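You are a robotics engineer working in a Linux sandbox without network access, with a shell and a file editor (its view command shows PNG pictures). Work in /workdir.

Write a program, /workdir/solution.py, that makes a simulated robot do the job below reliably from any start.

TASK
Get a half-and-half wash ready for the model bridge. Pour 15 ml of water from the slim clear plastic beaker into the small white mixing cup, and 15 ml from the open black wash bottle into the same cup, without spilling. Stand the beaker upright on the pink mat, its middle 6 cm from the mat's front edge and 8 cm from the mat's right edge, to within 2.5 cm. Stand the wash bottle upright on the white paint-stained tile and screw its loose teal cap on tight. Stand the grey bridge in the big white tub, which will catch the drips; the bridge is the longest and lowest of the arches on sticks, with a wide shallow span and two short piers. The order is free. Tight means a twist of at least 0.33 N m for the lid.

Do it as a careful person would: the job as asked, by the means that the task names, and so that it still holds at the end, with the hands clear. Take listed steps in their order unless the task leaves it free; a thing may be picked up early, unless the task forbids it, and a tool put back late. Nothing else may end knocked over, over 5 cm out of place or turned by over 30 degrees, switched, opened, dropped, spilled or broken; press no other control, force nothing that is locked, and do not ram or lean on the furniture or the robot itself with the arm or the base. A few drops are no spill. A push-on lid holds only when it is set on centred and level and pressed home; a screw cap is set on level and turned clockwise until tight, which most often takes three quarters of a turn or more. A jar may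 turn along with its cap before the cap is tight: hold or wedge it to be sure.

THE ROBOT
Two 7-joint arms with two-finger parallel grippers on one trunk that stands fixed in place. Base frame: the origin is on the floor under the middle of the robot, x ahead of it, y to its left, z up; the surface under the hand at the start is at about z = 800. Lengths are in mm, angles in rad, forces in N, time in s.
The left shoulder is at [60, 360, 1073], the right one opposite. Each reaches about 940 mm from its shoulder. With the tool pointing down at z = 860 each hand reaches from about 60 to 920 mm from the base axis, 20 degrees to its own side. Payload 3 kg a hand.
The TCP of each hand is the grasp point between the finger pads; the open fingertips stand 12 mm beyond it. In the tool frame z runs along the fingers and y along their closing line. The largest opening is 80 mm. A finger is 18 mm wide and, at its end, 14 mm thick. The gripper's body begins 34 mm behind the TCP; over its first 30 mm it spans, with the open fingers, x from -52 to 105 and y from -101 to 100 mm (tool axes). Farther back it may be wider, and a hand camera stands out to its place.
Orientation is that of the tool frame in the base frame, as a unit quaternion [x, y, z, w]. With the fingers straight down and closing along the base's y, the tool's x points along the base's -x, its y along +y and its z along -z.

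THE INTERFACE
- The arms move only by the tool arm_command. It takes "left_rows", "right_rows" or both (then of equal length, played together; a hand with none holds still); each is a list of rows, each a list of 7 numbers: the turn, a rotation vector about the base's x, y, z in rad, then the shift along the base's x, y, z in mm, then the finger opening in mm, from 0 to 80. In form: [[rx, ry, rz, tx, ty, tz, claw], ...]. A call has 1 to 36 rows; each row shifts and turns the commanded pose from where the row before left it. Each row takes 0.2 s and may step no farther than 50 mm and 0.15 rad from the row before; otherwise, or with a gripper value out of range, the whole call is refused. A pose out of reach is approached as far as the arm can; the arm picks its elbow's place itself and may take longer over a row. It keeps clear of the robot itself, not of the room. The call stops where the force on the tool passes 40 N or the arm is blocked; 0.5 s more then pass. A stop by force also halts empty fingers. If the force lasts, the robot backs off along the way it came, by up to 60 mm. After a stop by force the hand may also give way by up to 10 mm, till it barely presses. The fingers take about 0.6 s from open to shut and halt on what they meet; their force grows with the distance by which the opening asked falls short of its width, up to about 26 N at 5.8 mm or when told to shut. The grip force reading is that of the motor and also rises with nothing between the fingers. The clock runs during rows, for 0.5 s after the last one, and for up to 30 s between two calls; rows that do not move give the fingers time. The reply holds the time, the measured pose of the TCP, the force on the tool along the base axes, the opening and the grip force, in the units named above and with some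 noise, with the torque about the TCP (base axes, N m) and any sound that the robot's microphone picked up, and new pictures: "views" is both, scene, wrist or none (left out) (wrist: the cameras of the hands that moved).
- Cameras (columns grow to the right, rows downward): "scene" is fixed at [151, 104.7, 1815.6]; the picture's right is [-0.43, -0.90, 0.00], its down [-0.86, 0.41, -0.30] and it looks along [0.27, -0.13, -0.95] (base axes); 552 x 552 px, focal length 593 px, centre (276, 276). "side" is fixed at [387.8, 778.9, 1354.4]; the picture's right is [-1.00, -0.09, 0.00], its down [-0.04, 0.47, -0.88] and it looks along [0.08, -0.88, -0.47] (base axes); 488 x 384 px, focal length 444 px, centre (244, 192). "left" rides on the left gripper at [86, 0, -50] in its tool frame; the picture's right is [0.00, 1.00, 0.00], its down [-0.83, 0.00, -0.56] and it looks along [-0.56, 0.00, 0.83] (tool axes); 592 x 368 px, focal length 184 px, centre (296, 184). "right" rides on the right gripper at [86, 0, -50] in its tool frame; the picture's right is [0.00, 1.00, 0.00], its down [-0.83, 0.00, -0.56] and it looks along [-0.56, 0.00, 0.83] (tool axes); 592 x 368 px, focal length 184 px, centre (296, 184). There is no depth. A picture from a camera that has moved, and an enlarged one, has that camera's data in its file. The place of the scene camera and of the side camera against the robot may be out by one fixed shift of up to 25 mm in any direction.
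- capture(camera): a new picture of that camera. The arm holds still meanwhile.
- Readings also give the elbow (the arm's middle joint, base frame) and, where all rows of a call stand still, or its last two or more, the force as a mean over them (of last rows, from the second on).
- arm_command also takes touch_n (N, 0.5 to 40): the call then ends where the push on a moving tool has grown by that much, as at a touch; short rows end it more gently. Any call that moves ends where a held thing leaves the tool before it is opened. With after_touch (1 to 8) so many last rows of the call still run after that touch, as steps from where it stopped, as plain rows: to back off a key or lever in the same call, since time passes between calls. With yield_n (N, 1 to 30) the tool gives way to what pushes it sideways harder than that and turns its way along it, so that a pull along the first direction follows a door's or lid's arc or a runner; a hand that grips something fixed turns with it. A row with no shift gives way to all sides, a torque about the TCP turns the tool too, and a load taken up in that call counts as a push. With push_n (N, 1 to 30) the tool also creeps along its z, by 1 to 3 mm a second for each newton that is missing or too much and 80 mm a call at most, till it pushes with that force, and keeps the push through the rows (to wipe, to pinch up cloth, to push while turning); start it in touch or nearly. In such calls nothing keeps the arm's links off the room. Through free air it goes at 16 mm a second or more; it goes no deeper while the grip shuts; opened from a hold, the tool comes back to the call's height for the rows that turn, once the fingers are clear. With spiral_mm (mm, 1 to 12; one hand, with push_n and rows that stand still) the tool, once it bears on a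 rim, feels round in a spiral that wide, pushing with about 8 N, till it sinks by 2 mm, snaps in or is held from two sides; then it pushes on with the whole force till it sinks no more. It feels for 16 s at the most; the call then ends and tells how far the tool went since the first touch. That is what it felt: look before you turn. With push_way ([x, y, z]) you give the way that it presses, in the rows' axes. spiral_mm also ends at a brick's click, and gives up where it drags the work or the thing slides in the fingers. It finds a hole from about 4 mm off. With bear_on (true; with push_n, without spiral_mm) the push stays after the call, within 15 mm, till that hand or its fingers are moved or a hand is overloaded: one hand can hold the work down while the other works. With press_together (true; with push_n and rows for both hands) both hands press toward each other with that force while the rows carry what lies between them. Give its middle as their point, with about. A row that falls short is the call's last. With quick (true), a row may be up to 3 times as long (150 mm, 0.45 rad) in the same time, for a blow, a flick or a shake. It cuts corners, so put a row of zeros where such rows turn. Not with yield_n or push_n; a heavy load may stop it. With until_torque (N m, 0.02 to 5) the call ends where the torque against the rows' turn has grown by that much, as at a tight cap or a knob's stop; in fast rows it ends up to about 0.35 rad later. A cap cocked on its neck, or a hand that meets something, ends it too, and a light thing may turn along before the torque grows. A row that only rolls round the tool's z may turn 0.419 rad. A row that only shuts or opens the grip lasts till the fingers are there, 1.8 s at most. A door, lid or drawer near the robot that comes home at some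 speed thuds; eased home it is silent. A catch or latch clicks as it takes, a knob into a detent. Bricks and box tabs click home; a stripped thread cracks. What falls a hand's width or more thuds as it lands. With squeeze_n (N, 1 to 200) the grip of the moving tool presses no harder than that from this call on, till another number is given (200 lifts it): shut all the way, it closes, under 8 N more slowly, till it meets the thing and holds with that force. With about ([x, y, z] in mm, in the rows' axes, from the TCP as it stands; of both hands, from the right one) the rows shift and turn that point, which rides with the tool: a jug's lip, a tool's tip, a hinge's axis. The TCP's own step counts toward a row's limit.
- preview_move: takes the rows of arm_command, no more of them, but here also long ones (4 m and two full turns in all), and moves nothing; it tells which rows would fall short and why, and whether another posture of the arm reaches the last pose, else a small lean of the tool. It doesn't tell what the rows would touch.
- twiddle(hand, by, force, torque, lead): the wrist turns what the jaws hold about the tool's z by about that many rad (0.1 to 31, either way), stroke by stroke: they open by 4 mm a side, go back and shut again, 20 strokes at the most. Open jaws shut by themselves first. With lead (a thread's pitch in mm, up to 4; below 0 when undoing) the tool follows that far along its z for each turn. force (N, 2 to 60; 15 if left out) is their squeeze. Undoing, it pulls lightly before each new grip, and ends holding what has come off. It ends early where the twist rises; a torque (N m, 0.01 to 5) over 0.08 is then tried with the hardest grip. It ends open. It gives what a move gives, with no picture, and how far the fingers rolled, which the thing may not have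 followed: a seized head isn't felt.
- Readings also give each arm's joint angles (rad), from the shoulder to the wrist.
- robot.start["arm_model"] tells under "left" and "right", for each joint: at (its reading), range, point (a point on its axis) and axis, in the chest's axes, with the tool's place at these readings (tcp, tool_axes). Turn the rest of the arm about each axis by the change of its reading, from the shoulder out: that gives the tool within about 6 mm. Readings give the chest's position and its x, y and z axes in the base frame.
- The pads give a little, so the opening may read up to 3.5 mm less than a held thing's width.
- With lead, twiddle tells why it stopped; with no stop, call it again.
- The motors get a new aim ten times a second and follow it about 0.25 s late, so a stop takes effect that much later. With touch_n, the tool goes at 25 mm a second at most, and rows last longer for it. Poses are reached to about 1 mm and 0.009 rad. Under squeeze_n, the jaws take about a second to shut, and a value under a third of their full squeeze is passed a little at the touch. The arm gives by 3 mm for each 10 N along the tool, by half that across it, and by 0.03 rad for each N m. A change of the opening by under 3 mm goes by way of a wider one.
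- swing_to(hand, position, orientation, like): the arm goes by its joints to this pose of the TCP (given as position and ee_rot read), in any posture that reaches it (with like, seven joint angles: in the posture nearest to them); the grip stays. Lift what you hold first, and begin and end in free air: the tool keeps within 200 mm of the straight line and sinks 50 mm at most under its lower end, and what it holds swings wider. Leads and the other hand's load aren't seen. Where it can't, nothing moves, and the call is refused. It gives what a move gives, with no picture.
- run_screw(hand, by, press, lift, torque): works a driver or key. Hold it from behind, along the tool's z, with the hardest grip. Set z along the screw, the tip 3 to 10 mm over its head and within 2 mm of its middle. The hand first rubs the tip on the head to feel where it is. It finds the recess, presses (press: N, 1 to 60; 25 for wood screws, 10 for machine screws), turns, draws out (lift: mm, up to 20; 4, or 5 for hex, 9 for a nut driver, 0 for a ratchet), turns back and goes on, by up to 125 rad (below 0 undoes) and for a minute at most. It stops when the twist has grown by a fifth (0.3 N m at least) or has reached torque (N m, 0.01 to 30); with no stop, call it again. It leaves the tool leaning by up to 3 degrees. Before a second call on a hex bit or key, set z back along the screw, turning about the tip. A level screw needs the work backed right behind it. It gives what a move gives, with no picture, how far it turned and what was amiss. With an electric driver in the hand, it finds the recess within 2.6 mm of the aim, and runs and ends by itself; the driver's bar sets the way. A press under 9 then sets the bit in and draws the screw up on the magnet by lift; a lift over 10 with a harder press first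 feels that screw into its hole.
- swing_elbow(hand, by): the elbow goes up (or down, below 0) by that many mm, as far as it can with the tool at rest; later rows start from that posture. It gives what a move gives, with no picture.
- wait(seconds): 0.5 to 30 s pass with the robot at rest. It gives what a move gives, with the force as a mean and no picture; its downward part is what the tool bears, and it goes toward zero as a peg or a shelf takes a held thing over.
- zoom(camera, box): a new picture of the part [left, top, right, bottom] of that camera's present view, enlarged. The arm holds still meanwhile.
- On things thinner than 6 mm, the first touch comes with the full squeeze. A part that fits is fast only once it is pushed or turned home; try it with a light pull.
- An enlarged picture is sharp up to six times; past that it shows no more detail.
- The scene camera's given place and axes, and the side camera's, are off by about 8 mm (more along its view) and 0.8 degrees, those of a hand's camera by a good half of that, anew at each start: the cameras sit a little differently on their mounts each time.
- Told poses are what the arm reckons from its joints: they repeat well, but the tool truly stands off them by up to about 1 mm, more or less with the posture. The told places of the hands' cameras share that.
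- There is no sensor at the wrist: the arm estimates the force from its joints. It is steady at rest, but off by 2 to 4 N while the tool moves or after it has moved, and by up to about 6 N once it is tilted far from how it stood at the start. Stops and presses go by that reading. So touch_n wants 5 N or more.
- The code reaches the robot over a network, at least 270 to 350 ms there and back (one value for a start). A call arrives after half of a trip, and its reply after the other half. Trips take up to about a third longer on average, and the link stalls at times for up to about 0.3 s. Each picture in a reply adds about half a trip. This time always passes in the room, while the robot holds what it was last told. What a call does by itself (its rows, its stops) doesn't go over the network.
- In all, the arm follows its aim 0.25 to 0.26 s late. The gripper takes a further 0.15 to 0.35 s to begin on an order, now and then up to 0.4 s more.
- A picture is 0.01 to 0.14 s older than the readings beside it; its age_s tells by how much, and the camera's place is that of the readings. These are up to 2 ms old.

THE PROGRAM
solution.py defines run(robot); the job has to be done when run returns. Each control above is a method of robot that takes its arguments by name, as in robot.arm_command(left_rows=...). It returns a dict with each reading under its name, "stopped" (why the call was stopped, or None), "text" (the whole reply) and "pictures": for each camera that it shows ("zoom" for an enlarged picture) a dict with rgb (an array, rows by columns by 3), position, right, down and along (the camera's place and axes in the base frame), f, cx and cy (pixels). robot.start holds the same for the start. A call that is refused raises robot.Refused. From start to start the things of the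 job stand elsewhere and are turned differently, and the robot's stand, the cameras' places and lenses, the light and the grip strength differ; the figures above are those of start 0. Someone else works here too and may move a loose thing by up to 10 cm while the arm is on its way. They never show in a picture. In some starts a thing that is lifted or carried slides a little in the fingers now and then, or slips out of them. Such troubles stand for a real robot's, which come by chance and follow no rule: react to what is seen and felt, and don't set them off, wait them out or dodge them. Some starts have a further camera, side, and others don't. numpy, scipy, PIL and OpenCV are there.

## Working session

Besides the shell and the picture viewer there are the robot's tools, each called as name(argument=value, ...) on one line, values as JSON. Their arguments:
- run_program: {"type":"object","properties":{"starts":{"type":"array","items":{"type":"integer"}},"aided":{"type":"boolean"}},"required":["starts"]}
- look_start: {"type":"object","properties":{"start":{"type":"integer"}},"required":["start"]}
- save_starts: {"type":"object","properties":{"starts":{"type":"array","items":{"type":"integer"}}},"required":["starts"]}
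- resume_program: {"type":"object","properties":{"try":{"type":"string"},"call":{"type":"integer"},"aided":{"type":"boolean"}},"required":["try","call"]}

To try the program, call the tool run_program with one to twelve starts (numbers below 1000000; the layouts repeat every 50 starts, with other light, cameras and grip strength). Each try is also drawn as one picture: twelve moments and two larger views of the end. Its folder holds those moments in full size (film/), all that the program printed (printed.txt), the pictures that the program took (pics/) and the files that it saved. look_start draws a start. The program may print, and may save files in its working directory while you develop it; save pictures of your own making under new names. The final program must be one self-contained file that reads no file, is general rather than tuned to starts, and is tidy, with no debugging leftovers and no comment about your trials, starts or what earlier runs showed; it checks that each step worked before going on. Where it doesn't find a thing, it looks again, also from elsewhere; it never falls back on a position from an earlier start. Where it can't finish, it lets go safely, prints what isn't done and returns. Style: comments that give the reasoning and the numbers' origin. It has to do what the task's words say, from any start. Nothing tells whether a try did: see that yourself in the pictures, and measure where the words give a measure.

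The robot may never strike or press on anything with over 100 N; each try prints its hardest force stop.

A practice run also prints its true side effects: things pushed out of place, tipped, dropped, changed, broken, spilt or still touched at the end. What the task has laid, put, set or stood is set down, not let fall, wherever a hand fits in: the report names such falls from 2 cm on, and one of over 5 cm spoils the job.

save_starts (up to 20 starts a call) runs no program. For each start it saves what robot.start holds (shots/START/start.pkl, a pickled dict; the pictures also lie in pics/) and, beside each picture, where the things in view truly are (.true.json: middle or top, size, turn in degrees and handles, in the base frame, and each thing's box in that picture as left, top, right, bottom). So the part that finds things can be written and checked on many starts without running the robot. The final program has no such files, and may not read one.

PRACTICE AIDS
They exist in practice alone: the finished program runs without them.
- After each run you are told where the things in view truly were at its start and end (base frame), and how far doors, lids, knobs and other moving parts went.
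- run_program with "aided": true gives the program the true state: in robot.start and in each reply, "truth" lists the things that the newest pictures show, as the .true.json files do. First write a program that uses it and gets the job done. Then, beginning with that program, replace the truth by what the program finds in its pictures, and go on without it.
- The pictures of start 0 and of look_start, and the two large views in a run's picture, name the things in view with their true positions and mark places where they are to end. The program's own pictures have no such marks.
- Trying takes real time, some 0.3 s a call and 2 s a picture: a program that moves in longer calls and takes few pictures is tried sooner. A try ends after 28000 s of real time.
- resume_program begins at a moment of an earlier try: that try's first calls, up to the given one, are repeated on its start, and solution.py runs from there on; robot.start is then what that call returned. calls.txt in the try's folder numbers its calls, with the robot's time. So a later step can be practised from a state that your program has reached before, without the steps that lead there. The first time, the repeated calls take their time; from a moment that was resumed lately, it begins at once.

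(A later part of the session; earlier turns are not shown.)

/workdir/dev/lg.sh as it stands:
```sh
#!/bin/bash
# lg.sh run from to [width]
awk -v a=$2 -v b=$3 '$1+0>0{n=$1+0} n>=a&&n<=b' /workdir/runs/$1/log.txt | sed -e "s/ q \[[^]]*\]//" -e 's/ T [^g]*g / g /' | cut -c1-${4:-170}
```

```bash
cd /workdir/dev; cat src/e_hand.py src/f_bench.py
```

```text
# ---------------------------------------------------------------------------------- a hand

def fingertip_drop(pitch):
    """How far below the TCP the fingertips reach: they stand 12 mm beyond it and are 18 wide."""
    return 12 * np.cos(np.radians(pitch)) + 9 * np.sin(np.radians(pitch))


class Grip:
    """A way of holding a thing: the TCP at a point of it (ahead, left, up from its place) and pitched so.

    turn is the hand's heading against the thing's own. hover and near (up, back) are where it looks from.
    """

    def __init__(self, thing, point, pitch, width, turn=0, hover=None, near=None):
        self.hover, self.near, self.opening = hover, near, min(1.9 * width, 80)
        self.thing, self.point, self.pitch, self.width, self.turn = thing, np.array(point, float), pitch, width, turn
        self.load = np.c_[self.in_tool(thing.spheres[:, :3]), thing.spheres[:, 3]]

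    def in_tool(self, points):
        return (points - self.point) @ aim(self.turn, self.pitch)

    def place(self, pose):
        """The thing's place when the hand is at that pose."""
        return pose[:3] + aim(*pose[3:]) @ self.in_tool(np.zeros(3))

    def poses(self, place, headings, tilt=0, part=(0, 0, 0)):
        """The hand's poses with that part of the thing at place, and the thing tilted ahead."""
        return poses(place, headings + self.turn, self.pitch - tilt, self.in_tool(np.array(part)))

    def stop(self, name, place, headings, tilt=0, part=(0, 0, 0), near=()):
        return Stop(name, self.poses(place, headings, tilt, part), self.width, self.load, (self.thing, *near))


class Hand:
    def __init__(self, robot, side, readings):
        self.robot, self.side, self.readings = robot, side, readings
        self.sign = 1 if side == "left" else -1
        self.chain = Chain(robot.start["arm_model"][side], np.array(robot.start["chest position"]), self.sign)
        self.heading, self.opening, self.grip = 180.0, 80.0, None
        self.mount, self.wood, self.latest = np.zeros(6), None, None

    def read(self, name):
        return np.array(self.readings[f"{self.side}_{name}"], float)

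    def held(self):
        return self.grip and self.grip.thing

    def joints(self):
        return self.read("joint angles")

    def axes(self):
        return Rotation.from_quat(self.read("ee_rot")).as_matrix()

    def pose(self):
        """The measured pose, its heading counted through full turns as the last move's was."""
        x, y, z = self.axes().T
        heading = self.heading + (np.degrees(np.arctan2(y[0], -y[1])) - self.heading + 180) % 360 - 180
        return np.r_[self.read("position"), heading, np.degrees(np.arctan2(x[2], -z[2]))]

    def play(self, path, **options):
        """Go through the poses, a row for each, and come to rest. Tells why it stopped early, if it did."""
        path = np.vstack([path, path[-1]])
        for part in np.array_split(path, -(-len(path) // 36)):
            axes = np.vstack([self.axes()[None], aim(part[:, 3], part[:, 4])])
            turns = Rotation.from_matrix(axes[1:] @ axes[:-1].transpose(0, 2, 1)).as_rotvec()
            shifts = np.diff(np.vstack([self.read("position"), part[:, :3]]), axis=0)
            stopped = self.command(np.c_[turns, shifts], **options)
            self.heading = part[-1, 3]
            if stopped:
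                return stopped
        return None

    def command(self, moves, **options):
        rows = np.c_[moves, np.full(len(moves), self.opening)].tolist()
        reply = self.robot.arm_command(**{f"{self.side}_rows": rows}, **options)
        self.readings.update(reply)
        if self.grip and abs(self.read("finger_gap") - self.grip.width) > 5:
            name, self.grip = self.grip.thing.name, None
            raise Trouble(f"the {name} is not between the fingers")
        return reply["stopped"]

    def line(self, pose, pace):
        """A straight path at pace mm, or a fifth as many degrees, a row, with half steps at its ends."""
        start = self.pose()
        way = pose - start
        rows = int(np.ceil(max(norm(way[:3]) / pace, norm(way[3:]) / min(pace / 5, 8), 1)))
        return start + np.outer(np.r_[np.arange(0.5, rows) / rows, 1], way)

    def go(self, *stops, pace=40):
        for pose in stops:
            stopped = self.play(self.line(pose, pace))
            # Rows count from the arm's aim, which a touch or a push leaves off the measured pose.
            if not stopped and norm(self.read("position") - pose[:3]) > 2.5:
                stopped = self.play(self.line(pose, pace))
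            if stopped or norm(self.read("position") - pose[:3]) > 6:
                raise Trouble(f"the {self.side} hand did not get where it was sent ({stopped})")

    def swing(self, pose, posture):
        """Go by the joints. The robot refuses a swing that strays or sinks far, so such a one is cut into legs."""
        joints = np.linspace(self.joints(), posture, 25)
        places, axes, _, _ = self.chain.forward(joints)
        places[-1], axes[-1], self.heading = pose[:3], aim(*pose[3:]), pose[3]
        for leg in (24, 12, 8, 6):
            chords = np.column_stack([np.interp(range(25), range(0, 25, leg), c[::leg]) for c in places.T])
            if norm(places - chords).max() < 160 and (chords - places)[:, 2].max() < 35:
                break
        for k in range(leg, 25, leg):
            reply = self.robot.swing_to(hand=self.side, position=places[k].tolist(), like=joints[k].tolist(),
                                        orientation=Rotation.from_matrix(axes[k]).as_quat().tolist())
            self.readings.update(reply)
            if reply["stopped"]:
                raise Trouble(f"the {self.side} arm's swing was stopped ({reply['stopped']})")

    def lower(self, pose, beyond=12):
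        """Feel down to a little beyond the pose. Tells how far above it something was touched."""
        if not self.play(self.line(raised(pose, -beyond), 4), touch_n=6):
            raise Trouble(f"the {self.side} hand found nothing to set its load on")
        return self.read("position")[2] - pose[2]

    def open(self, gap=80):
        if gap != self.opening:
            self.opening, self.grip = gap, None
            self.command(np.zeros((3, 6)))

    def shut(self, grip):
        self.opening, self.grip = 0, grip
        self.command(np.zeros((4, 6)))

    def turn(self, degrees, pace, **options):
        """Roll the upright hand clockwise, pace degrees a row."""
        rows = int(np.ceil(abs(degrees) / pace)) + 1
        return self.play(self.pose() - np.outer(np.linspace(0, degrees, rows), [0, 0, 0, 1, 0]), **options)

    def grip_anew(self, pose):
        """Let go of the cap, turn to that pose and grip again."""
        grip = self.grip
        self.open(grip.width + 14)
        self.turn(self.pose()[3] - pose[3], 23)
        self.go(pose)
        self.shut(grip)

    def picture(self):
        self.latest = self.robot.capture(camera=self.side)["pictures"][self.side]
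        return self.latest

    def view(self, picture=None):
        load = self.grip.load if self.grip else NOTHING
        hidden = list(zip(self.read("position") + load[:, :3] @ self.axes().T, load[:, 3] - 3))
        return View(picture or self.picture(), self.mount, self.wood, self.read("finger_gap"), hidden)

    def close_up(self, point, reach):
        """An enlarged view of what lies within reach of the point, from the pose of the latest picture."""
        wide = self.view(self.latest)
        corners = wide.pixel(point + reach * unit(np.arange(0, 360, 30)))
        box = np.clip([corners.min(0), corners.max(0)], 0, wide.rgb.shape[1::-1]).round().astype(int)
        return self.view(self.robot.zoom(camera=self.side, box=box.ravel().tolist())["pictures"]["zoom"])

# ---------------------------------------------------------------------------------- the bench

AROUND = np.arange(0.0, 360, 15)        # the headings that the planner chooses from
CARRY = 105                             # clears the bottle, the tallest loose thing, by 15
BARE, FOUND, SURE = 0.25, 0.45, 0.6     # matches: the most of bare bench, the least accepted, a clear view


class Bench:
    """Knows where things are, and finds, takes and sets them down."""

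    def __init__(self, robot):
        self.robot = robot
        readings = dict(robot.start)
        self.hands = [Hand(robot, side, readings) for side in HANDS]
        self.tub = Round("tub", 52, 80, (51.5, 78), (52, 80), blue=(0.3, 0.5), dark=(-0.5, 0.6), step=0.2, shade=0.8)
        self.cap = Round("cap", 17, 16, (17, 0), (17, 16), blue=(0.75, 1.4), dark=(-0.1, 1), step=0.6, shade=0.8)
        self.cup = Round("cup", CUP_RADIUS, CUP_HEIGHT, (23.8, 41), (24, 42),
                         blue=(0.36, 0.52), dark=(-0.5, 0.7), step=0.33)
        self.bottle = Bottle("bottle", 22, 90, (22, 46), (21, 57), mouth=14, flare=-15, ready=40, onset=66.6,
                             rate=2.3, blue=(0.27, 1.5), dark=(0.35, 3), step=0.3, shade=0.7)
        self.beaker = Vessel("beaker", 27.5, 72, (23, 0), (25, 47), mouth=27.5, flare=3, ready=30, onset=46.1,
                             rate=2.2, blue=(0.2, 0.55), dark=(-1, 0.4), step=0.22)
        self.closed = Round("capped bottle", 22, 92, (17, 73), (17, 92),
                            blue=(0.75, 1.4), dark=(-0.6, 2), step=0.4, shade=0.8)
        self.tile, self.bridge = Tile(), Bridge()
        # The most distinctive first: what is found rules its place out for the rest.
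        self.loose = [self.tub, self.tile, self.cap, self.bottle, self.cup, self.beaker]
        self.room, self.calibrated, self.surveys = None, False, 0

    # ------------------------------------------------------------------ planning

    def other(self, hand):
        return self.hands[hand is self.hands[0]]

    def planner(self, hand):
        return Planner(self.room, hand, self.other(hand))

    def plan(self, hand, groups, swing=False):
        """A route through the groups, or at least through the first of them."""
        for count in range(len(groups), 0, -1):
            _, route = self.planner(hand).plan(groups[:count], swing)
            if route:
                return route
        raise Trouble(f"the {hand.side} hand has no clear way to its stop '{groups[0][0].name}'")

    def choose(self, thing, ways):
        """Hand, grip, groups and route of the first way (hand, grip, groups) that is roomy, else of the best."""
        least, best = np.inf, None
        for hand, grip, groups in ways:
            cost, route = self.planner(hand).plan(groups, swing=True)
            if cost < least - 10:
                least, best = cost, (hand, grip, groups, route)
            if least < 40 + 2 * sum(map(len, groups)):
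                break
        if best is None:
            raise HemmedIn(f"there is no room to handle the {thing.name}")
        return best

    def nearest_hands(self, *things):
        return self.hands[::1 if sum(thing.place[1] for thing in things) > 0 else -1]

    def in_booth(self, point):
        x, y, _ = np.moveaxis(point - self.room.corner, -1, 0)
        return (x > 35) & (y > 492) & (y < 913)

    def booth_mouth(self):
        headings, pitches = np.mgrid[-75:46:30, 25:56:15].reshape(2, -1)
        return [Stop("mouth", poses(self.room.corner + [0, 700, 170], headings, pitches))]

    def park(self, hand):
        """Out of the booth, then high up beside the work."""
        if self.in_booth(hand.pose()[:3]):
            hand.go(self.plan(hand, [self.booth_mouth()])["mouth"])
        home = np.array([250, 680 * hand.sign, 1100])
        if norm(hand.pose()[:3] - home) > 10:
            route = self.plan(hand, [[Stop("home", poses(home, AROUND[::4], 10))]], swing=True)
            hand.swing(route["home"], route["posture"])

    # ------------------------------------------------------------------ finding

    def places(self, xs, ys, thing):
        """Where in these ranges the thing could stand: on the table, mat, booth floor or tile, and in no other."""
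        places = grid(np.arange(*xs, 4), np.arange(*ys, 4), TABLE).reshape(-1, 3)
        x, y, _ = (places - self.room.corner).T
        places[:, 2] += np.where(self.in_booth(places), BOOTH_FLOOR, MAT_THICKNESS * ((x > 0) & (y > 0) & (y < 940)))
        for other in self.loose:
            if other is thing or other.place is None:
                continue
            apart = norm((places - other.place)[:, :2])
            if other is self.tile:
                places[apart < 50, 2] = other.place[2] + other.height
            elif thing is not self.tile:
                places = places[apart > other.radius + min(thing.radius, 25) - 8]
        return places

    def find(self, thing, views, reach):
        """Place, yaw and match of the thing within reach of where it was."""
        x, y, _ = thing.place
        return thing.search(views, self.places((x - reach, x + reach + 1), (y - reach, y + reach + 1), thing))

    def tour(self, hand):
        """Pictures from four sides and heights. Each new survey takes them from somewhere else."""
        shift, front = (0, -70, 70)[self.surveys % 3], self.room.corner[0]
        stops = [(190, 1100, 180, 10), (250, 960, 100, 15), (400, 1040, 260, 22), (430, 1100, 170, 12)]
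        groups = []
        for k, (y, z, heading, pitch) in enumerate(stops):
            xs = (360, 400, front - 130) if k else (360,)
            spots = grid(xs, [(y + shift) * hand.sign], max(z, 1040) if self.calibrated else z).reshape(-1, 3)
            groups.append([Stop(k, poses(spots, heading * hand.sign, pitch))])
        route, pictures = self.plan(hand, groups, swing=True), []
        hand.swing(route[0], route.pop("posture"))
        for pose in route.values():
            hand.go(pose)
            pictures.append(hand.picture())
        self.park(hand)
        return pictures

    def survey(self):
        """Calibrate the hand cameras, if that is still to do, and find the mat and the loose things."""
        pictures = {hand: [] for hand in self.hands}
        if self.room is None:
            # Straight back from the start is clear wherever the booth stands.
            for hand in self.hands:
                hand.go(np.array([360, 190 * hand.sign, 1100, 180, 10]))
                pictures[hand] = [self.robot.start["pictures"][hand.side], hand.picture()]
                hand.wood = wood_colour(pictures[hand])
            corner = find_mat_corner([hand.view(pictures[hand].pop()) for hand in self.hands])
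            self.room = Room(corner, self.loose + [self.closed, self.bridge])
        for hand in self.hands:
            pictures[hand] += self.tour(hand)
        self.surveys += 1
        if not self.calibrated:
            for hand in self.hands:
                hand.wood = wood_colour(pictures[hand])
                hand.mount = calibrate(pictures[hand], hand.wood)
        views = [hand.view(picture) for hand in self.hands for picture in pictures[hand]]
        if not self.calibrated:
            self.room, self.calibrated = Room(find_mat_corner(views), self.room.things), True
        x, y, _ = self.room.corner
        known = {thing: thing.place for thing in self.loose}
        for thing in self.loose:
            thing.place = None
        for thing in self.loose:
            place, yaw, match = thing.search(views, self.places((x - 270, x + 130), (y - 300, y + 1100), thing))
            thing.seen = match > FOUND
            if thing.seen:
                thing.place, thing.yaw = place, yaw
        for thing in self.loose:            # what isn't seen may still be in the way
            if not thing.seen:
                thing.place = known[thing]

    def note_cap(self, on, place):
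        """With the cap on, it and the bottle are one thing to find and to keep clear of."""
        self.loose[2:-2] = [self.closed] if on else [self.cap, self.bottle]
        self.cap.place = self.bottle.place = self.closed.place = None
        bottle = self.closed if on else self.bottle
        bottle.place, bottle.seen = place, True

    def need(self, *things):
        for thing in things:
            if not thing.seen:
                raise Trouble(f"the {thing.name} is not in sight")

    def look(self, hand, target):
        """Fix the target's place from close by and check its neighbours. Tells whether anything was moved."""
        view, moved = hand.view(), False
        others = [thing for thing in self.loose if thing.seen and thing is not target and thing is not hand.held()]
        for thing in [target] + others:
            if thing is not target and not view.shows(thing.place + thing.height * UP, thing.radius):
                continue
            place, yaw, match = self.find(thing, [view], 8)
            there = match > BARE
            if there and thing is not target:
                continue
            if match < SURE:
                place, yaw, match = self.find(thing, [view], 124)
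            shifted = place is None or norm(place - thing.place) > 12
            if match > (FOUND if thing is target and not there else SURE):
                moved |= shifted
                thing.place, thing.yaw = place, yaw
            # Glare may leave a faint match, which does if nothing else around matches better.
            elif thing is target and not there and (shifted or match < 0.1):
                raise Trouble(f"the {thing.name} is not where it was")
        return moved

    # ------------------------------------------------------------------ taking and setting down

    def taking(self, grip, up=CARRY, place=None, headings=AROUND):
        """Two stops to look from, the grip and the lift."""
        place = grip.thing.place if place is None else place
        at, near = grip.poses(place, headings), (grip.thing,)
        return [Stop("hover", raised(at, *grip.hover), grip.opening), Stop("near", raised(at, *grip.near), grip.opening, near=near),
                Stop("grip", at, grip.opening, near=near), grip.stop("lift", place + up * UP, headings)]

    def setting(self, grip, spots, up=CARRY, headings=None):
        if headings is None:
            spots, headings = np.repeat(spots, len(AROUND), 0), np.tile(AROUND, len(spots))
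        down = grip.stop("down", spots, headings, near=(self.tile,))
        return [grip.stop("above", spots + up * UP, headings), down,
                Stop("away", raised(down.poses, max(up, 60)), grip.opening, near=down.near)]

    def free_spots(self, thing):
        """Up to three bare spots where either hand can spin above the thing: off the shoulders and the booth."""
        front = self.room.corner[0]
        spots = grid(np.arange(front - 220, front - 40, 15), np.arange(-240, 241, 15), TABLE).reshape(-1, 3)
        room = np.min([self.room.distance(spots, (thing,)) - thing.radius,
                       self.room.distance(spots + 60 * UP, (thing,)) - 45,
                       self.room.distance(spots + 150 * UP, self.loose) - 100,
                       np.hypot(spots[:, 0] - 60, np.abs(spots[:, 1]) - 360) - 300], 0)
        room = np.minimum(room, 70) - 0.03 * np.abs(spots[:, 1])
        chosen = []
        while len(chosen) < 3 and (room.max() > 15 or not chosen):
            chosen.append(spots[room.argmax()])
            room[norm(spots - chosen[-1]) < 70] = 0
        return np.array(chosen)

    def take(self, thing, ways):
        """Grip and lift the thing in one of these ways, looking twice on the way in. Gives the hand."""
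        hand, grip, groups, route = self.choose(thing, ways)
        hand.swing(route[groups[0][0].name], route["posture"])
        hand.open(grip.opening)
        heading, change = route["grip"][3] - grip.turn, np.zeros(5)
        for stop in ("hover", "near"):
            hand.go(route[stop] + change)
            if self.look(hand, thing):
                raise Moved(f"something was moved while a hand reached for the {thing.name}")
            if thing is self.bridge:
                heading += (thing.yaw - heading + 180) % 360 - 180
            change = grip.poses(thing.place, heading) - route["grip"]
        hand.go(route["grip"] + change, pace=15)
        hand.shut(grip)
        hand.go(route["lift"] + change, pace=20)
        return hand

    def set_down(self, hand, group):
        """Feel the way down with the load, let go and draw back."""
        grip, route = hand.grip, self.plan(hand, [group])
        hand.go(route["above"], pace=30)
        if hand.lower(route["down"]) > 15:
            raise Trouble(f"something is in the way under the {grip.thing.name}")
        grip.thing.place, grip.thing.yaw = grip.place(route["down"]), route["down"][3] - grip.turn
        hand.open(grip.opening)
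        hand.go(route["away"], pace=30)

    def recover(self):
        """Bring both hands out, empty, and leave what they held standing in a bare spot."""
        for hand in sorted(self.hands, key=lambda hand: hand.pose()[4]):
            grip, pose = hand.grip, hand.pose()
            if pose[4] < -80:               # it is level beside the bottle that the other hand holds
                hand.open()
                hand.go(raised(pose, 0, -100))
            elif pose[2] < TABLE + 150 or grip:
                if not grip:
                    hand.open(min(hand.read("finger_gap") + 45, 80))
                hand.go(np.r_[pose[:2], max(pose[2], TABLE + (80 if self.in_booth(pose[:3]) else 160)), pose[3:]], pace=20)
            if hand.held() is self.bridge:
                hand.go(raised(hand.pose(), max(TABLE + 215 - hand.pose()[2], 0) * (pose[4] < grip.pitch - 20)))
                self.set_down(hand, self.setting(grip, *self.bridge_rests()))
            elif hand.held():
                self.set_down(hand, self.setting(grip, self.free_spots(grip.thing)))
            hand.open()
            self.park(hand)

    def let_go(self):
        """The last resort: feel straight down with whatever is held, open and draw back."""
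        for hand in self.hands:
            with contextlib.suppress(Trouble, self.robot.Refused):
                pose = hand.pose()
                if hand.grip and hand.held() is not self.other(hand).held():
                    hand.lower(np.r_[pose[:2], TABLE + 25, pose[3:]])
                hand.open()
                hand.go(pose)

    def bridge_rests(self):
        """Spots at the front of the booth, the height to come in at, and yaws that leave the pier free."""
        x, y, yaws = np.mgrid[100:161:30, 660:701:40, -90:-59:15].reshape(3, -1)
        return self.room.corner + np.c_[x, y, np.full(len(x), BOOTH_FLOOR)], 30, yaws
```

```bash
cd /workdir/dev; cat src/g_job.py
```

```text
# ---------------------------------------------------------------------------------- the job

STROKE = 135            # degrees that the hand turns the cap before it grips anew
TIGHT = 0.33 + 0.12     # N m: as asked, and the most by which the upright hand's reading errs
CAP_BORE = 14.7         # its inner radius
LEAN = 57               # degrees from the table: the flattest that keeps the fingers above the tub's rim


class Job(Bench):
    """The steps of the job. Each can be run again, and then does what is still missing."""

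    def __init__(self, robot):
        super().__init__(robot)
        self.capped = Grip(self.closed, 92 * UP, 0, 32.7, hover=(110, 70), near=(45, 40))
        self.tight = False

    def make_room(self, thing):
        """Move a hemmed-in thing to a bare spot, with any grip that reaches it."""
        spots = self.free_spots(thing)
        grips = [self.cap_grip(p) if thing is self.cap else self.vessel_grip(thing, p) for p in (25, 40, 55, 0)]
        hand = self.take(thing, ((hand, grip, [self.taking(grip), self.setting(grip, spots)])
                                 for grip in grips for hand in self.nearest_hands(thing)))
        self.set_down(hand, self.setting(hand.grip, self.free_spots(thing)))
        self.park(hand)

    def fetch(self, thing, ways):
        try:
            return self.take(thing, ways())
        except HemmedIn:
            self.make_room(thing)
            return self.take(thing, ways())

    # ------------------------------------------------------------------ pouring

    @staticmethod
    def vessel_grip(vessel, pitch):
        """The axis runs through the pads' middle, 4 mm beyond the TCP, and the rim clears the gripper's body."""
        a = np.radians(pitch)
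        height = max(53, vessel.height - (35 - vessel.mouth * np.sin(a)) / np.cos(a))
        return Grip(vessel, height * UP - 4 * aim(0, pitch)[:, 2], pitch, 2 * vessel.radius - 1.5,
                    hover=(90, 70), near=(35, 45))

    def vessel_ways(self, vessel, spots, pour):
        """From the side with the camera on top: tilting then brings the camera over the cup."""
        for places in spots:
            for pitch in (62, 71, 52, 42):
                grip = self.vessel_grip(vessel, pitch)
                for hand in self.nearest_hands(vessel, self.cup):
                    yield hand, grip, [self.taking(grip), *[self.pouring(grip)] * pour, self.setting(grip, places)]

    def tilted(self, grip, heading, tilt):
        """The hand's pose with the vessel tilted so over the cup."""
        vessel = grip.thing
        short, height = vessel.lip(np.asarray(tilt, float)[..., None])
        lip = self.cup.place + height * UP - short * unit(heading)
        return grip.poses(lip, heading, tilt, (vessel.mouth, 0, vessel.height))

    def pouring(self, grip):
        vessel = grip.thing
        ready = self.tilted(grip, AROUND, vessel.ready)
        dip = self.tilted(grip, AROUND, vessel.tilt_for(MEASURE + 2 - vessel.poured))
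        upright = grip.stop("upright", self.cup.place + CARRY * UP - 55 * unit(AROUND), AROUND)
        close = upright._replace(near=(vessel, self.cup))
        return [upright, upright._replace(name="over", poses=raised(ready, 85)),
                *[close._replace(name=name, poses=pose) for name, pose in
                  (("ready", ready), ("dip", dip), ("ready", ready), ("over", raised(ready, 85)))], upright]

    def pour(self, hand, afterward):
        """Pour in short dips, reading the cup's level after each, until the measure is in."""
        grip, vessel = hand.grip, hand.held()
        for _ in range(4):
            route = self.plan(hand, [self.pouring(grip), afterward])
            heading = route["ready"][3]
            hand.go(route["upright"], route["over"], pace=30)
            if not self.look(hand, self.cup):
                hand.go(self.tilted(grip, heading, vessel.ready), pace=20)
                if not self.look(hand, self.cup):
                    break
            hand.go(route["over"], route["upright"], pace=30)
        else:
            raise Trouble("the cup does not stay where it is")
        before = self.bottle.poured + self.beaker.poured - vessel.poured
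        for dip in range(8):
            # What is in the cup can't be taken out. So the first dip only feels out how the vessel
            # sits in the fingers, and the others aim a little short.
            wanted = (0.95 if dip else 0.4) * (MEASURE - vessel.poured)
            tilt = vessel.tilt_for(wanted)
            rise = np.linspace(vessel.ready, tilt, 8)
            path = self.tilted(grip, heading, np.r_[rise, np.full(10, tilt), rise[-2::-1], np.full(5, vessel.ready)])
            if hand.play(path):
                hand.go(raised(path[-1], 10))
                raise Trouble(f"the {vessel.name} met something while it was tilted")
            level = read_level(hand.close_up(self.cup.place + CUP_HEIGHT * UP, 32), self.cup)
            # Where no surface shows, an empty cup has stayed empty; a filled one has got what was aimed at.
            guess = vessel.poured + wanted if before + vessel.poured else 0
            vessel.learn(tilt, guess if level is None else level - before)
            self.cup.blue, self.cup.dark = (0.2, 2), (-0.5, 5)      # it now shows black inside
            if level is None and self.look(hand, self.cup):
                raise Moved("the cup was moved between two dips")
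            if vessel.done():
                break
        hand.go(route["over"], route["upright"], pace=30)
        if not vessel.done():
            raise Trouble(f"only {vessel.poured:.0f} ml came out of the {vessel.name}")

    def pour_wash(self):
        """The black wash goes in first: the cup's level then shows plainly, under the water too."""
        if not self.bottle.done():
            self.need(self.bottle, self.cup)
            hand = self.fetch(self.bottle, lambda: self.vessel_ways(self.bottle, [self.free_spots(self.bottle)], True))
            self.pour(hand, self.setting(hand.grip, self.free_spots(self.bottle)))
            self.set_down(hand, self.setting(hand.grip, self.free_spots(self.bottle)))
            self.park(hand)

    def beaker_goal(self):
        return self.room.corner + [60, 80, MAT_THICKNESS]

    def pour_water(self):
        if not self.beaker.done():
            self.need(self.beaker, self.cup)
            goal = self.beaker_goal()[None]
            hand = self.fetch(self.beaker, lambda: self.vessel_ways(self.beaker, [goal, self.free_spots(self.beaker)], True))
            setting = self.setting(hand.grip, goal)
            self.pour(hand, setting)
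            self.beaker.high = (24.7, 39)       # what shows of it is the water, which has sunk by 8 mm
            self.set_down(hand, setting)
            self.look(hand, self.beaker)
            self.park(hand)

    def stand_beaker(self):
        self.need(self.beaker)
        goal = self.beaker_goal()
        if norm(self.beaker.place - goal) > 15:
            hand = self.fetch(self.beaker, lambda: self.vessel_ways(self.beaker, [goal[None]], False))
            self.set_down(hand, self.setting(hand.grip, goal[None]))
            if self.look(hand, self.beaker):
                raise Moved("the beaker is not where it was set down")
            self.park(hand)

    # ------------------------------------------------------------------ the cap

    def cap_grip(self, pitch):
        """The fingertips' lowest corners stay 2.5 mm above the table."""
        return Grip(self.cap, (fingertip_drop(pitch) + 2.5) * UP, pitch, 32.7, hover=(125, 60), near=(75, 55 * (pitch == 0)))

    def seating(self, grip):
        place, near = self.bottle.place, (self.bottle, self.cap)
        return [grip.stop("sight", place + 125 * UP - 70 * unit(AROUND), AROUND),
                grip.stop("tipped", place + 100 * UP, AROUND, 16, near=near),
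                grip.stop("neck", place + 90 * UP, AROUND, near=near),
                grip.stop("turned", place + 80 * UP, AROUND - STROKE, near=near),
                self.capped.stop("hanging", place + CARRY * UP, AROUND - STROKE, near=near)]

    def tightening(self):
        """In front of the booth, midway between the arms, and high enough for a camera under the bottle."""
        place = np.array([min(self.room.corner[0] - 100, 430), 0, TABLE + 180])
        return [self.capped.stop("meet", place, AROUND[::2]), self.capped.stop("tight", place, AROUND[::2] - STROKE)]

    def onto_tile(self):
        group = self.setting(self.capped, (self.tile.place + self.tile.height * UP)[None])
        return [group[0]._replace(name="view", poses=raised(group[0].poses, 15, 60))] + group

    def cap_ways(self):
        grip = self.cap_grip(0)
        for hand in self.hands:
            yield hand, grip, [self.taking(grip, 125), self.seating(grip), self.tightening(), self.onto_tile()]

    def seat(self, hand, heading):
        """Put the cap over the neck, which leaves it under 1 mm of play.

        It is hooked on as by hand: tipped, its low side goes down beyond the neck and is drawn back,
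        so that the neck settles into its curve. Then it is levelled and sinks by 9 mm.
        """
        grip, top = hand.grip, self.bottle.place + self.bottle.height * UP
        # (beyond the neck, above its rim, tilt) of the low side; the bottle rocks by 3 degrees at most.
        beyond, above, tilt = np.array([(5, 8, 16), (5, 2, 16), (5, -1, 16), (5, -3, 16), (5, -3, 16), (2.5, -3, 16),
                                        (0, -3, 16), (-2, -3, 16), (-4, -3, 16), (-5, -3, 16), (-5, -3, 16),
                                        (-5, -3, 12), (-5, -2.5, 9), (-5, -2, 6), (-5, -2, 3), (-5, -2, 0),
                                        (-4, -2, 0), (-2, -3, 0), (0, -3, 0)]).T
        for aside in (0, 2.5, -2.5, 0):
            middle = top + aside * unit(heading + 90)
            edge = middle + np.outer(CAP_BORE + beyond, unit(heading)) + np.outer(above, UP)
            path, rim = grip.poses(edge, heading, tilt, (CAP_BORE, 0, 0)), grip.poses(middle, heading)
            hand.go(raised(rim, 12), path[0], pace=25)
            if not hand.play(path[1:]) and hand.lower(rim, 16) < -4.5:
                return rim
        raise Trouble("the cap does not sink over the bottle's neck")

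    def start_thread(self, hand):
        """Set the cap on and turn it by more than a full turn, after which the bottle hangs by it."""
        grip = hand.grip
        for _ in range(4):
            route = self.plan(hand, [self.seating(grip), self.tightening()])
            hand.go(route["sight"])
            if self.look(hand, self.bottle):
                continue
            rim, place = self.seat(hand, route["neck"][3]), self.bottle.place
            self.note_cap(True, place)
            hand.grip = self.capped
            for stroke in range(3):
                if stroke:
                    hand.grip_anew(np.r_[rim[:2], hand.pose()[2], rim[3:]])
                hand.turn(STROKE, 17, push_n=8)           # the push also keeps the bottle from turning along
            hand.go(raised(hand.pose(), 20), pace=8)
            foot = place + 21 * unit(hand.heading + np.arange(-40, 41, 10)) + 4 * UP
            if np.median(hand.view().sample(foot)[1]) < 0.25:       # bare bench where its foot stood
                hand.go(raised(hand.pose(), CARRY - 20), pace=20)
                return
            self.note_cap(False, place)
            hand.grip = grip
            hand.go(raised(hand.pose(), 25))
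        raise Trouble("the cap does not take the thread")

    def tighten(self, hand):
        """The other hand holds the bottle while the cap is turned until the pads slip on it."""
        helper = self.other(hand)
        meet = self.plan(hand, [self.tightening(), self.onto_tile()])["meet"]
        hand.go(meet, pace=30)
        grip = Grip(self.closed, (3, 0, 35), -90, 43)
        at = grip.poses(self.capped.place(meet), helper.sign * np.arange(45.0, 150, 15))
        route = self.plan(helper, [[Stop("beside", raised(at, 0, -130)), Stop("hold", at)]], swing=True)
        helper.open()
        helper.swing(route["beside"], route["posture"])
        helper.go(route["hold"], pace=20)
        helper.shut(grip)
        twists = []
        for _ in range(24):
            if hand.heading < meet[3] - STROKE + 15:
                hand.grip_anew(meet)
            hand.turn(STROKE / 6, 6)
            twists.append(hand.read("ft_torque")[2])
            if len(twists) > 1 and min(twists[-2:]) > TIGHT:
                self.tight = True
                break
        hand.grip_anew(meet - [0, 0, 0, STROKE, 0])
        helper.open()
        helper.go(route["beside"])
        self.park(helper)

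    def on_tile(self):
        return norm((self.closed.place - self.tile.place)[:2]) < 25

    def close_bottle(self):
        if self.closed in self.loose:
            self.need(self.closed, self.tile)
            if self.tight and self.on_tile():
                return
            groups = [self.taking(self.capped), *[self.tightening()] * (not self.tight), self.onto_tile()]
            hand = self.take(self.closed, ((hand, self.capped, groups) for hand in self.hands))
        else:
            self.need(self.cap, self.bottle, self.tile)
            hand = self.fetch(self.cap, self.cap_ways)
            self.start_thread(hand)
        if not self.tight:
            self.tighten(hand)
        for _ in range(4):
            hand.go(self.plan(hand, [self.onto_tile()])["view"], pace=30)
            if not self.look(hand, self.tile):
                break
        self.set_down(hand, self.onto_tile()[1:])
        self.look(hand, self.closed)
        self.park(hand)
        if not (self.tight and self.on_tile()):
            raise Trouble("the bottle is not on the tile" if self.tight else "the cap did not come tight")

    # ------------------------------------------------------------------ the bridge

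    def bridge_grip(self, x, y, pitch, width, turn):
        """The plate is thin, so the fingertips' lowest corners go to 1 mm above what it lies on."""
        return Grip(self.bridge, (x, y, fingertip_drop(pitch) + 1), pitch, width, turn, hover=(60, 60), near=(35, 12))

    def into_tub(self, grip):
        """A look past the bridge, then down with its far end.

        That goes close to one wall, where it can't slide, so that the bridge leans across the tub onto the rim.
        """
        headings, sides = np.tile(AROUND[::2], 2), np.repeat([[-125], [125]], len(AROUND[::2]), 0)
        beside = self.tub.place + 140 * UP - 50 * unit(headings) + sides * unit(headings + 90)
        foot, end = self.tub.place + 15 * unit(AROUND) + 2 * UP, (Bridge.END, 0, 0)
        stand = grip.stop("stand", foot, AROUND, LEAN, end, near=(self.tub,))
        return [[grip.stop("beside", beside, headings)],
                [grip.stop("hang", foot + CARRY * UP, AROUND, LEAN, end), stand,
                 Stop("leave", raised(stand.poses, 50, -25), near=stand.near),
                 Stop("away", raised(stand.poses, 130, -35), near=stand.near)]]

    def standing_ways(self, places, yaws):
        """Across the pier's whole height, so that pitching the hand stands the bridge on its far end."""
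        for pitch in (35, 20):
            grip = self.bridge_grip(3, 0, pitch, 53, 0)
            for hand in self.hands:
                yield hand, grip, [self.booth_mouth(), self.taking(grip, 80, places, yaws), *self.into_tub(grip)]

    def draw_bridge_out(self):
        """At the back of the booth there is room only for a grip across the pier's width."""
        spots, up, yaws = self.bridge_rests()
        _, later, _, route = self.choose(self.bridge, self.standing_ways(spots, yaws))
        rest = later.place(route["grip"])[None], up, route["grip"][3:4]
        grips = [self.bridge_grip(0, -14, pitch, 25, turn) for turn in (90, -90) for pitch in (35, 25, 45, 55)]
        hand = self.take(self.bridge, ((hand, grip, [self.booth_mouth(), self.taking(grip, up, None, np.array([self.bridge.yaw])),
                                                     self.setting(grip, *rest)]) for grip in grips for hand in self.hands))
        self.set_down(hand, self.setting(hand.grip, *rest))
        self.look(hand, self.bridge)
        hand.go(self.plan(hand, [self.booth_mouth()])["mouth"])

    def find_bridge(self):
        """Look into the booth, then over the bench in front of it."""
        hand, corner = self.hands[0], self.room.corner
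        places = self.places(corner[0] + np.array([-260, 380]), corner[1] + np.array([300, 1050]), self.bridge)
        for x, y, z, pitch in ((40, 690, 170, 60), (90, 660, 130, 45), (-150, 600, 230, 35), (-150, 800, 230, 35)):
            stop = Stop("peer", poses(corner + [x, y, z], np.array([0, 15, 30]), pitch))
            _, route = self.planner(hand).plan([[stop]], swing=True)
            if route:
                hand.swing(route["peer"], route["posture"])
                hand.open()
                place, yaw, match = self.bridge.search([hand.view()], places)
                if match > 0.6:
                    self.bridge.place, self.bridge.yaw = place, yaw
                    return
        raise Trouble("the bridge is not in sight")

    def tub_mouth(self, hand):
        """The shares of the tub's mouth that show other than bench, and that show the bridge's violet grey."""
        rings = np.arange(15, 46, 10)[:, None, None] * unit(np.arange(0, 360, 10))
        _, blue, pink, free = hand.view().sample(self.tub.place + self.tub.height * UP + rings)
        return [(free * part).sum() / max(free.sum(), 1) for part in (blue > 0.2, (blue > 0.3) & (pink > 0.15))]

    def stand_bridge(self):
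        if self.bridge.stood:
            return
        self.need(self.tub)
        self.find_bridge()
        try:
            hand = self.take(self.bridge, self.standing_ways(self.bridge.place, np.array([self.bridge.yaw])))
        except HemmedIn:
            self.draw_bridge_out()
            hand = self.take(self.bridge, self.standing_ways(self.bridge.place, np.array([self.bridge.yaw])))
        for _ in range(5):
            hand.go(self.plan(hand, self.into_tub(hand.grip))["beside"], pace=30)
            if not self.look(hand, self.tub):
                route = self.plan(hand, self.into_tub(hand.grip)[1:])
                hand.go(route["hang"], pace=30)
                if self.tub_mouth(hand)[0] > 0.85:
                    break
        else:
            raise Trouble("the tub is not under the bridge")
        if hand.lower(route["stand"]) > 15:
            raise Trouble("the bridge does not reach the tub's floor")
        hand.open()
        hand.go(route["leave"], route["away"], pace=20)
        self.bridge.place, self.bridge.stood = self.tub.place, self.tub_mouth(hand)[1] > 0.05
        if not self.bridge.stood:
            raise Trouble("the bridge did not stay in the tub")
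        self.park(hand)


def attempt(job, step):
    """Try a step up to four times, clearing up and looking afresh in between. Tells whether it worked."""
    lost = False
    for _ in range(4):
        try:
            if lost or not job.calibrated:
                job.survey()
            step()
            return True
        except (Trouble, job.robot.Refused) as trouble:
            print("Trouble:", trouble)
            lost = not isinstance(trouble, Moved)
            job.recover()
    return False


def run(robot):
    job = Job(robot)
    undone = {job.pour_wash: "pour 15 ml from the wash bottle",
              job.pour_water: "pour 15 ml of water",
              job.stand_beaker: "stand the beaker on the mat",
              job.close_bottle: "cap the bottle and stand it on the tile",
              job.stand_bridge: "stand the bridge in the tub"}
    try:
        for step in list(undone):
            # Without the wash in the cup, the water can't be measured.
            if (step != job.pour_water or job.bottle.done()) and attempt(job, step):
                del undone[step]
    except (Trouble, robot.Refused) as trouble:
        print("Giving up:", trouble)
        job.let_go()
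    for name in undone.values():
        print("Not done:", name)
```

```bash
cd /workdir/dev; for s in 175 178 177; do echo == $s; cat ../runs/021_start$s/printed.txt | cut -c1-300 | head -20; grep -n "recover" ../runs/021_start$s/log.txt | head -1 | cut -c1-60; done
```

```text
== 175
bo 71.7:6.8 | bo 75.2:13.0 | bo 75.1:13.8 | bo 75.9:15.0 | be 51.4:4.5 | be 56.7:14.0 | be 55.4:14.0 | be 57.1:15.0 | Trouble: the capped bottle is not between the fingers
Trouble: something was moved while a hand reached for the capped bottle
Trouble: there is no room to handle the capped bottle
Trouble: the capped bottle is not in sight
Not done: cap the bottle and stand it on the tile
170:126 recover/open r 318.1 [440.6, 3.4, 1010.6] q [0.33, 0
== 178
bo 71.7:6.8 | bo 75.2:13.2 | bo 74.9:14.3 | be 51.4:5.2 | be 56.2:12.7 | be 56.1:15.2 | Trouble: the capped bottle is not between the fingers
Trouble: the capped bottle is not in sight
Trouble: the capped bottle is not in sight
Trouble: the capped bottle is not in sight
Not done: cap the bottle and stand it on the tile
173:126 recover/open r 306.9 [432.7, -10.6, 1011.6] q [0.2, 
== 177
bo 71.7:6.3 | bo 75.5:13.4 | bo 75.0:14.8 | be 51.4:3.8 | be 57.1:13.7 | be 56.1:16.4 | Trouble: the bridge is not between the fingers
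242:175 recover/open l 414.1 [650.7, 198.8, 902.8] q [0.46, 
```

```bash
cd /workdir/dev; bash lg.sh 021_start175 100 127 190; echo; bash lg.sh 021_start178 120 127 200; echo; bash lg.sh 021_start177 171 175 220
```

```text
100 start_thread/seat/lower l 257.0 [541.4, -240.5, 894.3] F [-0.7, -0.3, 0.8] g 33.0 22.6 stopped in row 5 (left hand): touch CAP[ 541 -240  889]-15.0/0
101 close_bottle/start_thread/turn l 260.0 [541.4, -241.4, 893.1] F [-2.8, 0.9, 8.1] g 33.0 23.3  BOTTLE[ 542 -242  845]144.0/1 CAP[ 542 -241  887]-150.0/1
102 start_thread/grip_anew/open l 262.3 [541.4, -241.3, 893.2] F [-1.6, 1.0, 0.0] g 46.9 0.1  BOTTLE[ 542 -242  845]144.0/0 CAP[ 542 -242  887]-150.0/0
103 start_thread/grip_anew/turn l 264.8 [541.2, -241.0, 888.5] F [-1.3, -0.7, -1.1] g 46.9 0.1 
104 start_thread/grip_anew/go l 266.2 [541.7, -239.8, 892.9] F [-1.4, 0.2, -0.1] g 46.9 0.0 
105 start_thread/grip_anew/shut l 268.1 [541.7, -239.9, 893.1] F [-1.4, -0.1, -0.1] g 32.6 23.2  BOTTLE[ 542 -241  845]144.0/1 CAP[ 541 -240  887]-150.0/1
106 close_bottle/start_thread/turn l 271.0 [541.4, -240.2, 891.7] F [-2.0, 1.7, 7.5] g 32.6 22.9  BOTTLE[ 541 -239  845]118.0/1 CAP[ 542 -239  886]75.0/1
107 start_thread/grip_anew/open l 273.2 [541.5, -240.1, 891.7] F [-0.4, 0.3, -0.2] g 46.6 0.1  BOTTLE[ 535 -237  845]117.0/1 CAP[ 536 -238  886]75.0/1
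108 start_thread/grip_anew/turn l 275.7 [541.3, -239.9, 887.2] F [-1.5, 0.3, 0.3] g 46.6 0.1  BOTTLE[ 534 -237  845]118.0/0 CAP[ 534 -237  886]76.0/0
109 start_thread/grip_anew/go l 277.1 [541.2, -240.0, 891.5] F [-0.8, 0.0, -0.2] g 46.6 0.0 
110 start_thread/grip_anew/shut l 279.1 [541.2, -240.0, 891.5] F [-0.5, -0.2, 0.4] g 33.3 22.7  BOTTLE[ 535 -240  846]118.0/4 CAP[ 537 -242  887]76.0/4
111 close_bottle/start_thread/turn l 282.1 [540.9, -241.4, 891.0] F [-2.2, -0.7, 9.5] g 33.0 23.0  BOTTLE[ 544 -239  846]-6.0/4 CAP[ 543 -236  887]-58.0/4
112 close_bottle/start_thread/go l 284.0 [541.4, -239.5, 904.9] F [-1.1, 0.3, -2.3] g 33.0 22.9  BOTTLE[ 544 -237  860]-6.0/4 CAP[ 543 -234  901]-58.0/4
113 close_bottle/start_thread/go l 285.5 [540.6, -241.5, 911.5] F [-1.6, 1.5, -1.7] g 33.0 22.6  BOTTLE[ 544 -239  867]-7.0/4 CAP[ 542 -236  907]-58.0/4
114 close_bottle/start_thread/picture l  HELD [ 3.6 -2.5  1.5] tilt 4/0
115 close_bottle/start_thread/go l 288.4 [541.2, -241.7, 996.0] F [-0.3, 0.3, -1.2] g 33.0 22.6  BOTTLE[ 544 -239  951]-7.0/4 CAP[ 543 -236  992]-58.0/4
    plan left ['meet', 'view'] 11 0.2s [[180.0, 0.0], [75.0, 0.0]]
116 close_bottle/tighten/go l 293.5 [429.7, -0.7, 1071.7] F [-0.7, 0.1, -1.8] g 33.0 23.2  BOTTLE[ 426    1 1027]99.0/4 CAP[ 424   -1 1068]47.0/4
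    plan right ['beside'] 10 0.1s [[-45.0, -90.0]]
117 close_bottle/tighten/swing r 298.0 [523.6, -93.5, 1015.4] F [-3.0, 2.9, -0.8] g 79.9 0.0 
118 close_bottle/tighten/go r 300.7 [432.6, -2.2, 1014.1] F [-3.7, 2.0, -0.7] g 79.9 0.1 
119 close_bottle/tighten/shut r 303.0 [432.3, -2.5, 1014.6] F [-5.2, 0.6, 0.9] g 43.9 22.8 
120 close_bottle/tighten/turn l 305.1 [430.3, -0.6, 1071.6] F [2.9, -0.1, -1.8] g 32.6 23.2  BOTTLE[ 427    2 1027]90.0/2 CAP[ 425    2 1067]26.0/3
121 close_bottle/tighten/turn l 307.2 [429.5, -0.8, 1071.6] F [1.3, 2.2, -0.3] g 32.6 23.0  CAP[ 425    4 1067]5.0/2
122 close_bottle/tighten/turn l 309.3 [428.4, -1.2, 1071.6] F [-4.0, -1.8, -0.2] g 32.6 22.8  BOTTLE[ 427    4 1026]65.0/3 CAP[ 426    5 1067]-14.0/3
123 close_bottle/tighten/turn l 311.4 [426.5, -2.6, 1072.1] F [-7.3, -6.2, 0.2] g 32.0 22.9  BOTTLE[ 427    7 1027]57.0/3 CAP[ 427    8 1067]-22.0/3
124 close_bottle/tighten/turn l 313.4 [423.9, -5.0, 1073.2] F [-12.4, -10.2, 2.1] g 27.9 23.2  BOTTLE[ 429    8 1027]56.0/4 CAP[ 431   11 1067]-22.0/4
125 close_bottle/tighten/turn l 315.5 [422.3, -6.3, 1074.1] F [-18.4, -10.3, 5.7] g 19.0 22.9  BOTTLE[ 432    7 1026]58.0/9 CAP[ 438   10 1066]-21.0/9
126 recover/open r 318.1 [440.6, 3.4, 1010.6] F [-4.0, 2.3, -0.2] g 79.9 0.1 stopped in row 1 (left hand): the held thing left the tool BOTTLE[434   1 873]26.0/37 CAP[453  17 905]-50.0/37
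127 recover/go r 320.0 [507.0, -73.7, 1012.9] F [-2.5, 1.2, -1.1] g 79.9 0.1  heard: thud BOTTLE[464  12 822]125.0/90 CAP[498  34 822]-57.0/90
    plan right ['home'] 3 0.1s [[240.0, 10.0]]

120 close_bottle/tighten/turn l 294.7 [432.4, 7.3, 1073.5] F [-0.7, 2.5, -1.0] g 33.0 41.3 stopped in row 6 (right hand): the held thing left the tool BOTTLE[ 418   16 1034]63.0/33 CAP[ 437    5 1068]
121 close_bottle/tighten/turn l 296.9 [432.1, 6.9, 1074.0] F [-0.4, 1.4, 0.0] g 33.0 41.0  BOTTLE[ 422   21 1035]41.0/33 CAP[ 436    3 1069]102.0/33
122 tighten/grip_anew/open l 298.7 [432.0, 7.1, 1074.2] F [-0.7, 1.4, 0.8] g 47.0 0.1  heard: thud BOTTLE[352 105 822]41.0/90 CAP[326 136 822]40.0/90
123 tighten/grip_anew/turn l 301.2 [431.7, 7.0, 1074.1] F [-0.6, 0.7, 0.0] g 47.0 0.0 
124 tighten/grip_anew/go l 302.7 [430.1, 0.2, 1072.0] F [-1.1, 0.4, 0.9] g 47.0 0.1 
125 tighten/grip_anew/shut l 304.8 [430.2, 0.3, 1072.0] F [-0.7, 0.5, 0.9] g 0.0 31.3 
126 recover/open r 306.9 [432.7, -10.6, 1011.6] F [2.2, -1.1, -0.3] g 80.0 0.1 
127 recover/go r 308.7 [482.9, -97.1, 1012.1] F [0.9, -1.1, 1.1] g 80.0 0.0 
    plan right ['home'] 2 0.1s [[240.0, 10.0]]

171 take/look/picture l 
    search bridge 1 25 [650.2 201.5 807. ] 285 0.89 err [20.2 44.5]
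172 stand_bridge/take/go l 407.8 [651.1, 198.8, 823.1] F [-1.6, -0.1, 1.0] g 79.5 0.0 
173 stand_bridge/take/shut l 409.8 [651.1, 198.9, 823.2] F [-2.0, -1.8, 0.9] g 57.0 32.7 
174 stand_bridge/take/go l 412.1 [650.7, 198.8, 902.8] F [-0.8, 0.2, -0.7] g 0.0 23.1 stopped in row 6 (left hand): the held thing left the tool BRIDGE[631 160 810]-75.0/5
175 recover/open l 414.1 [650.7, 198.8, 902.8] F [-1.2, -0.1, -0.2] g 44.4 0.0 
```

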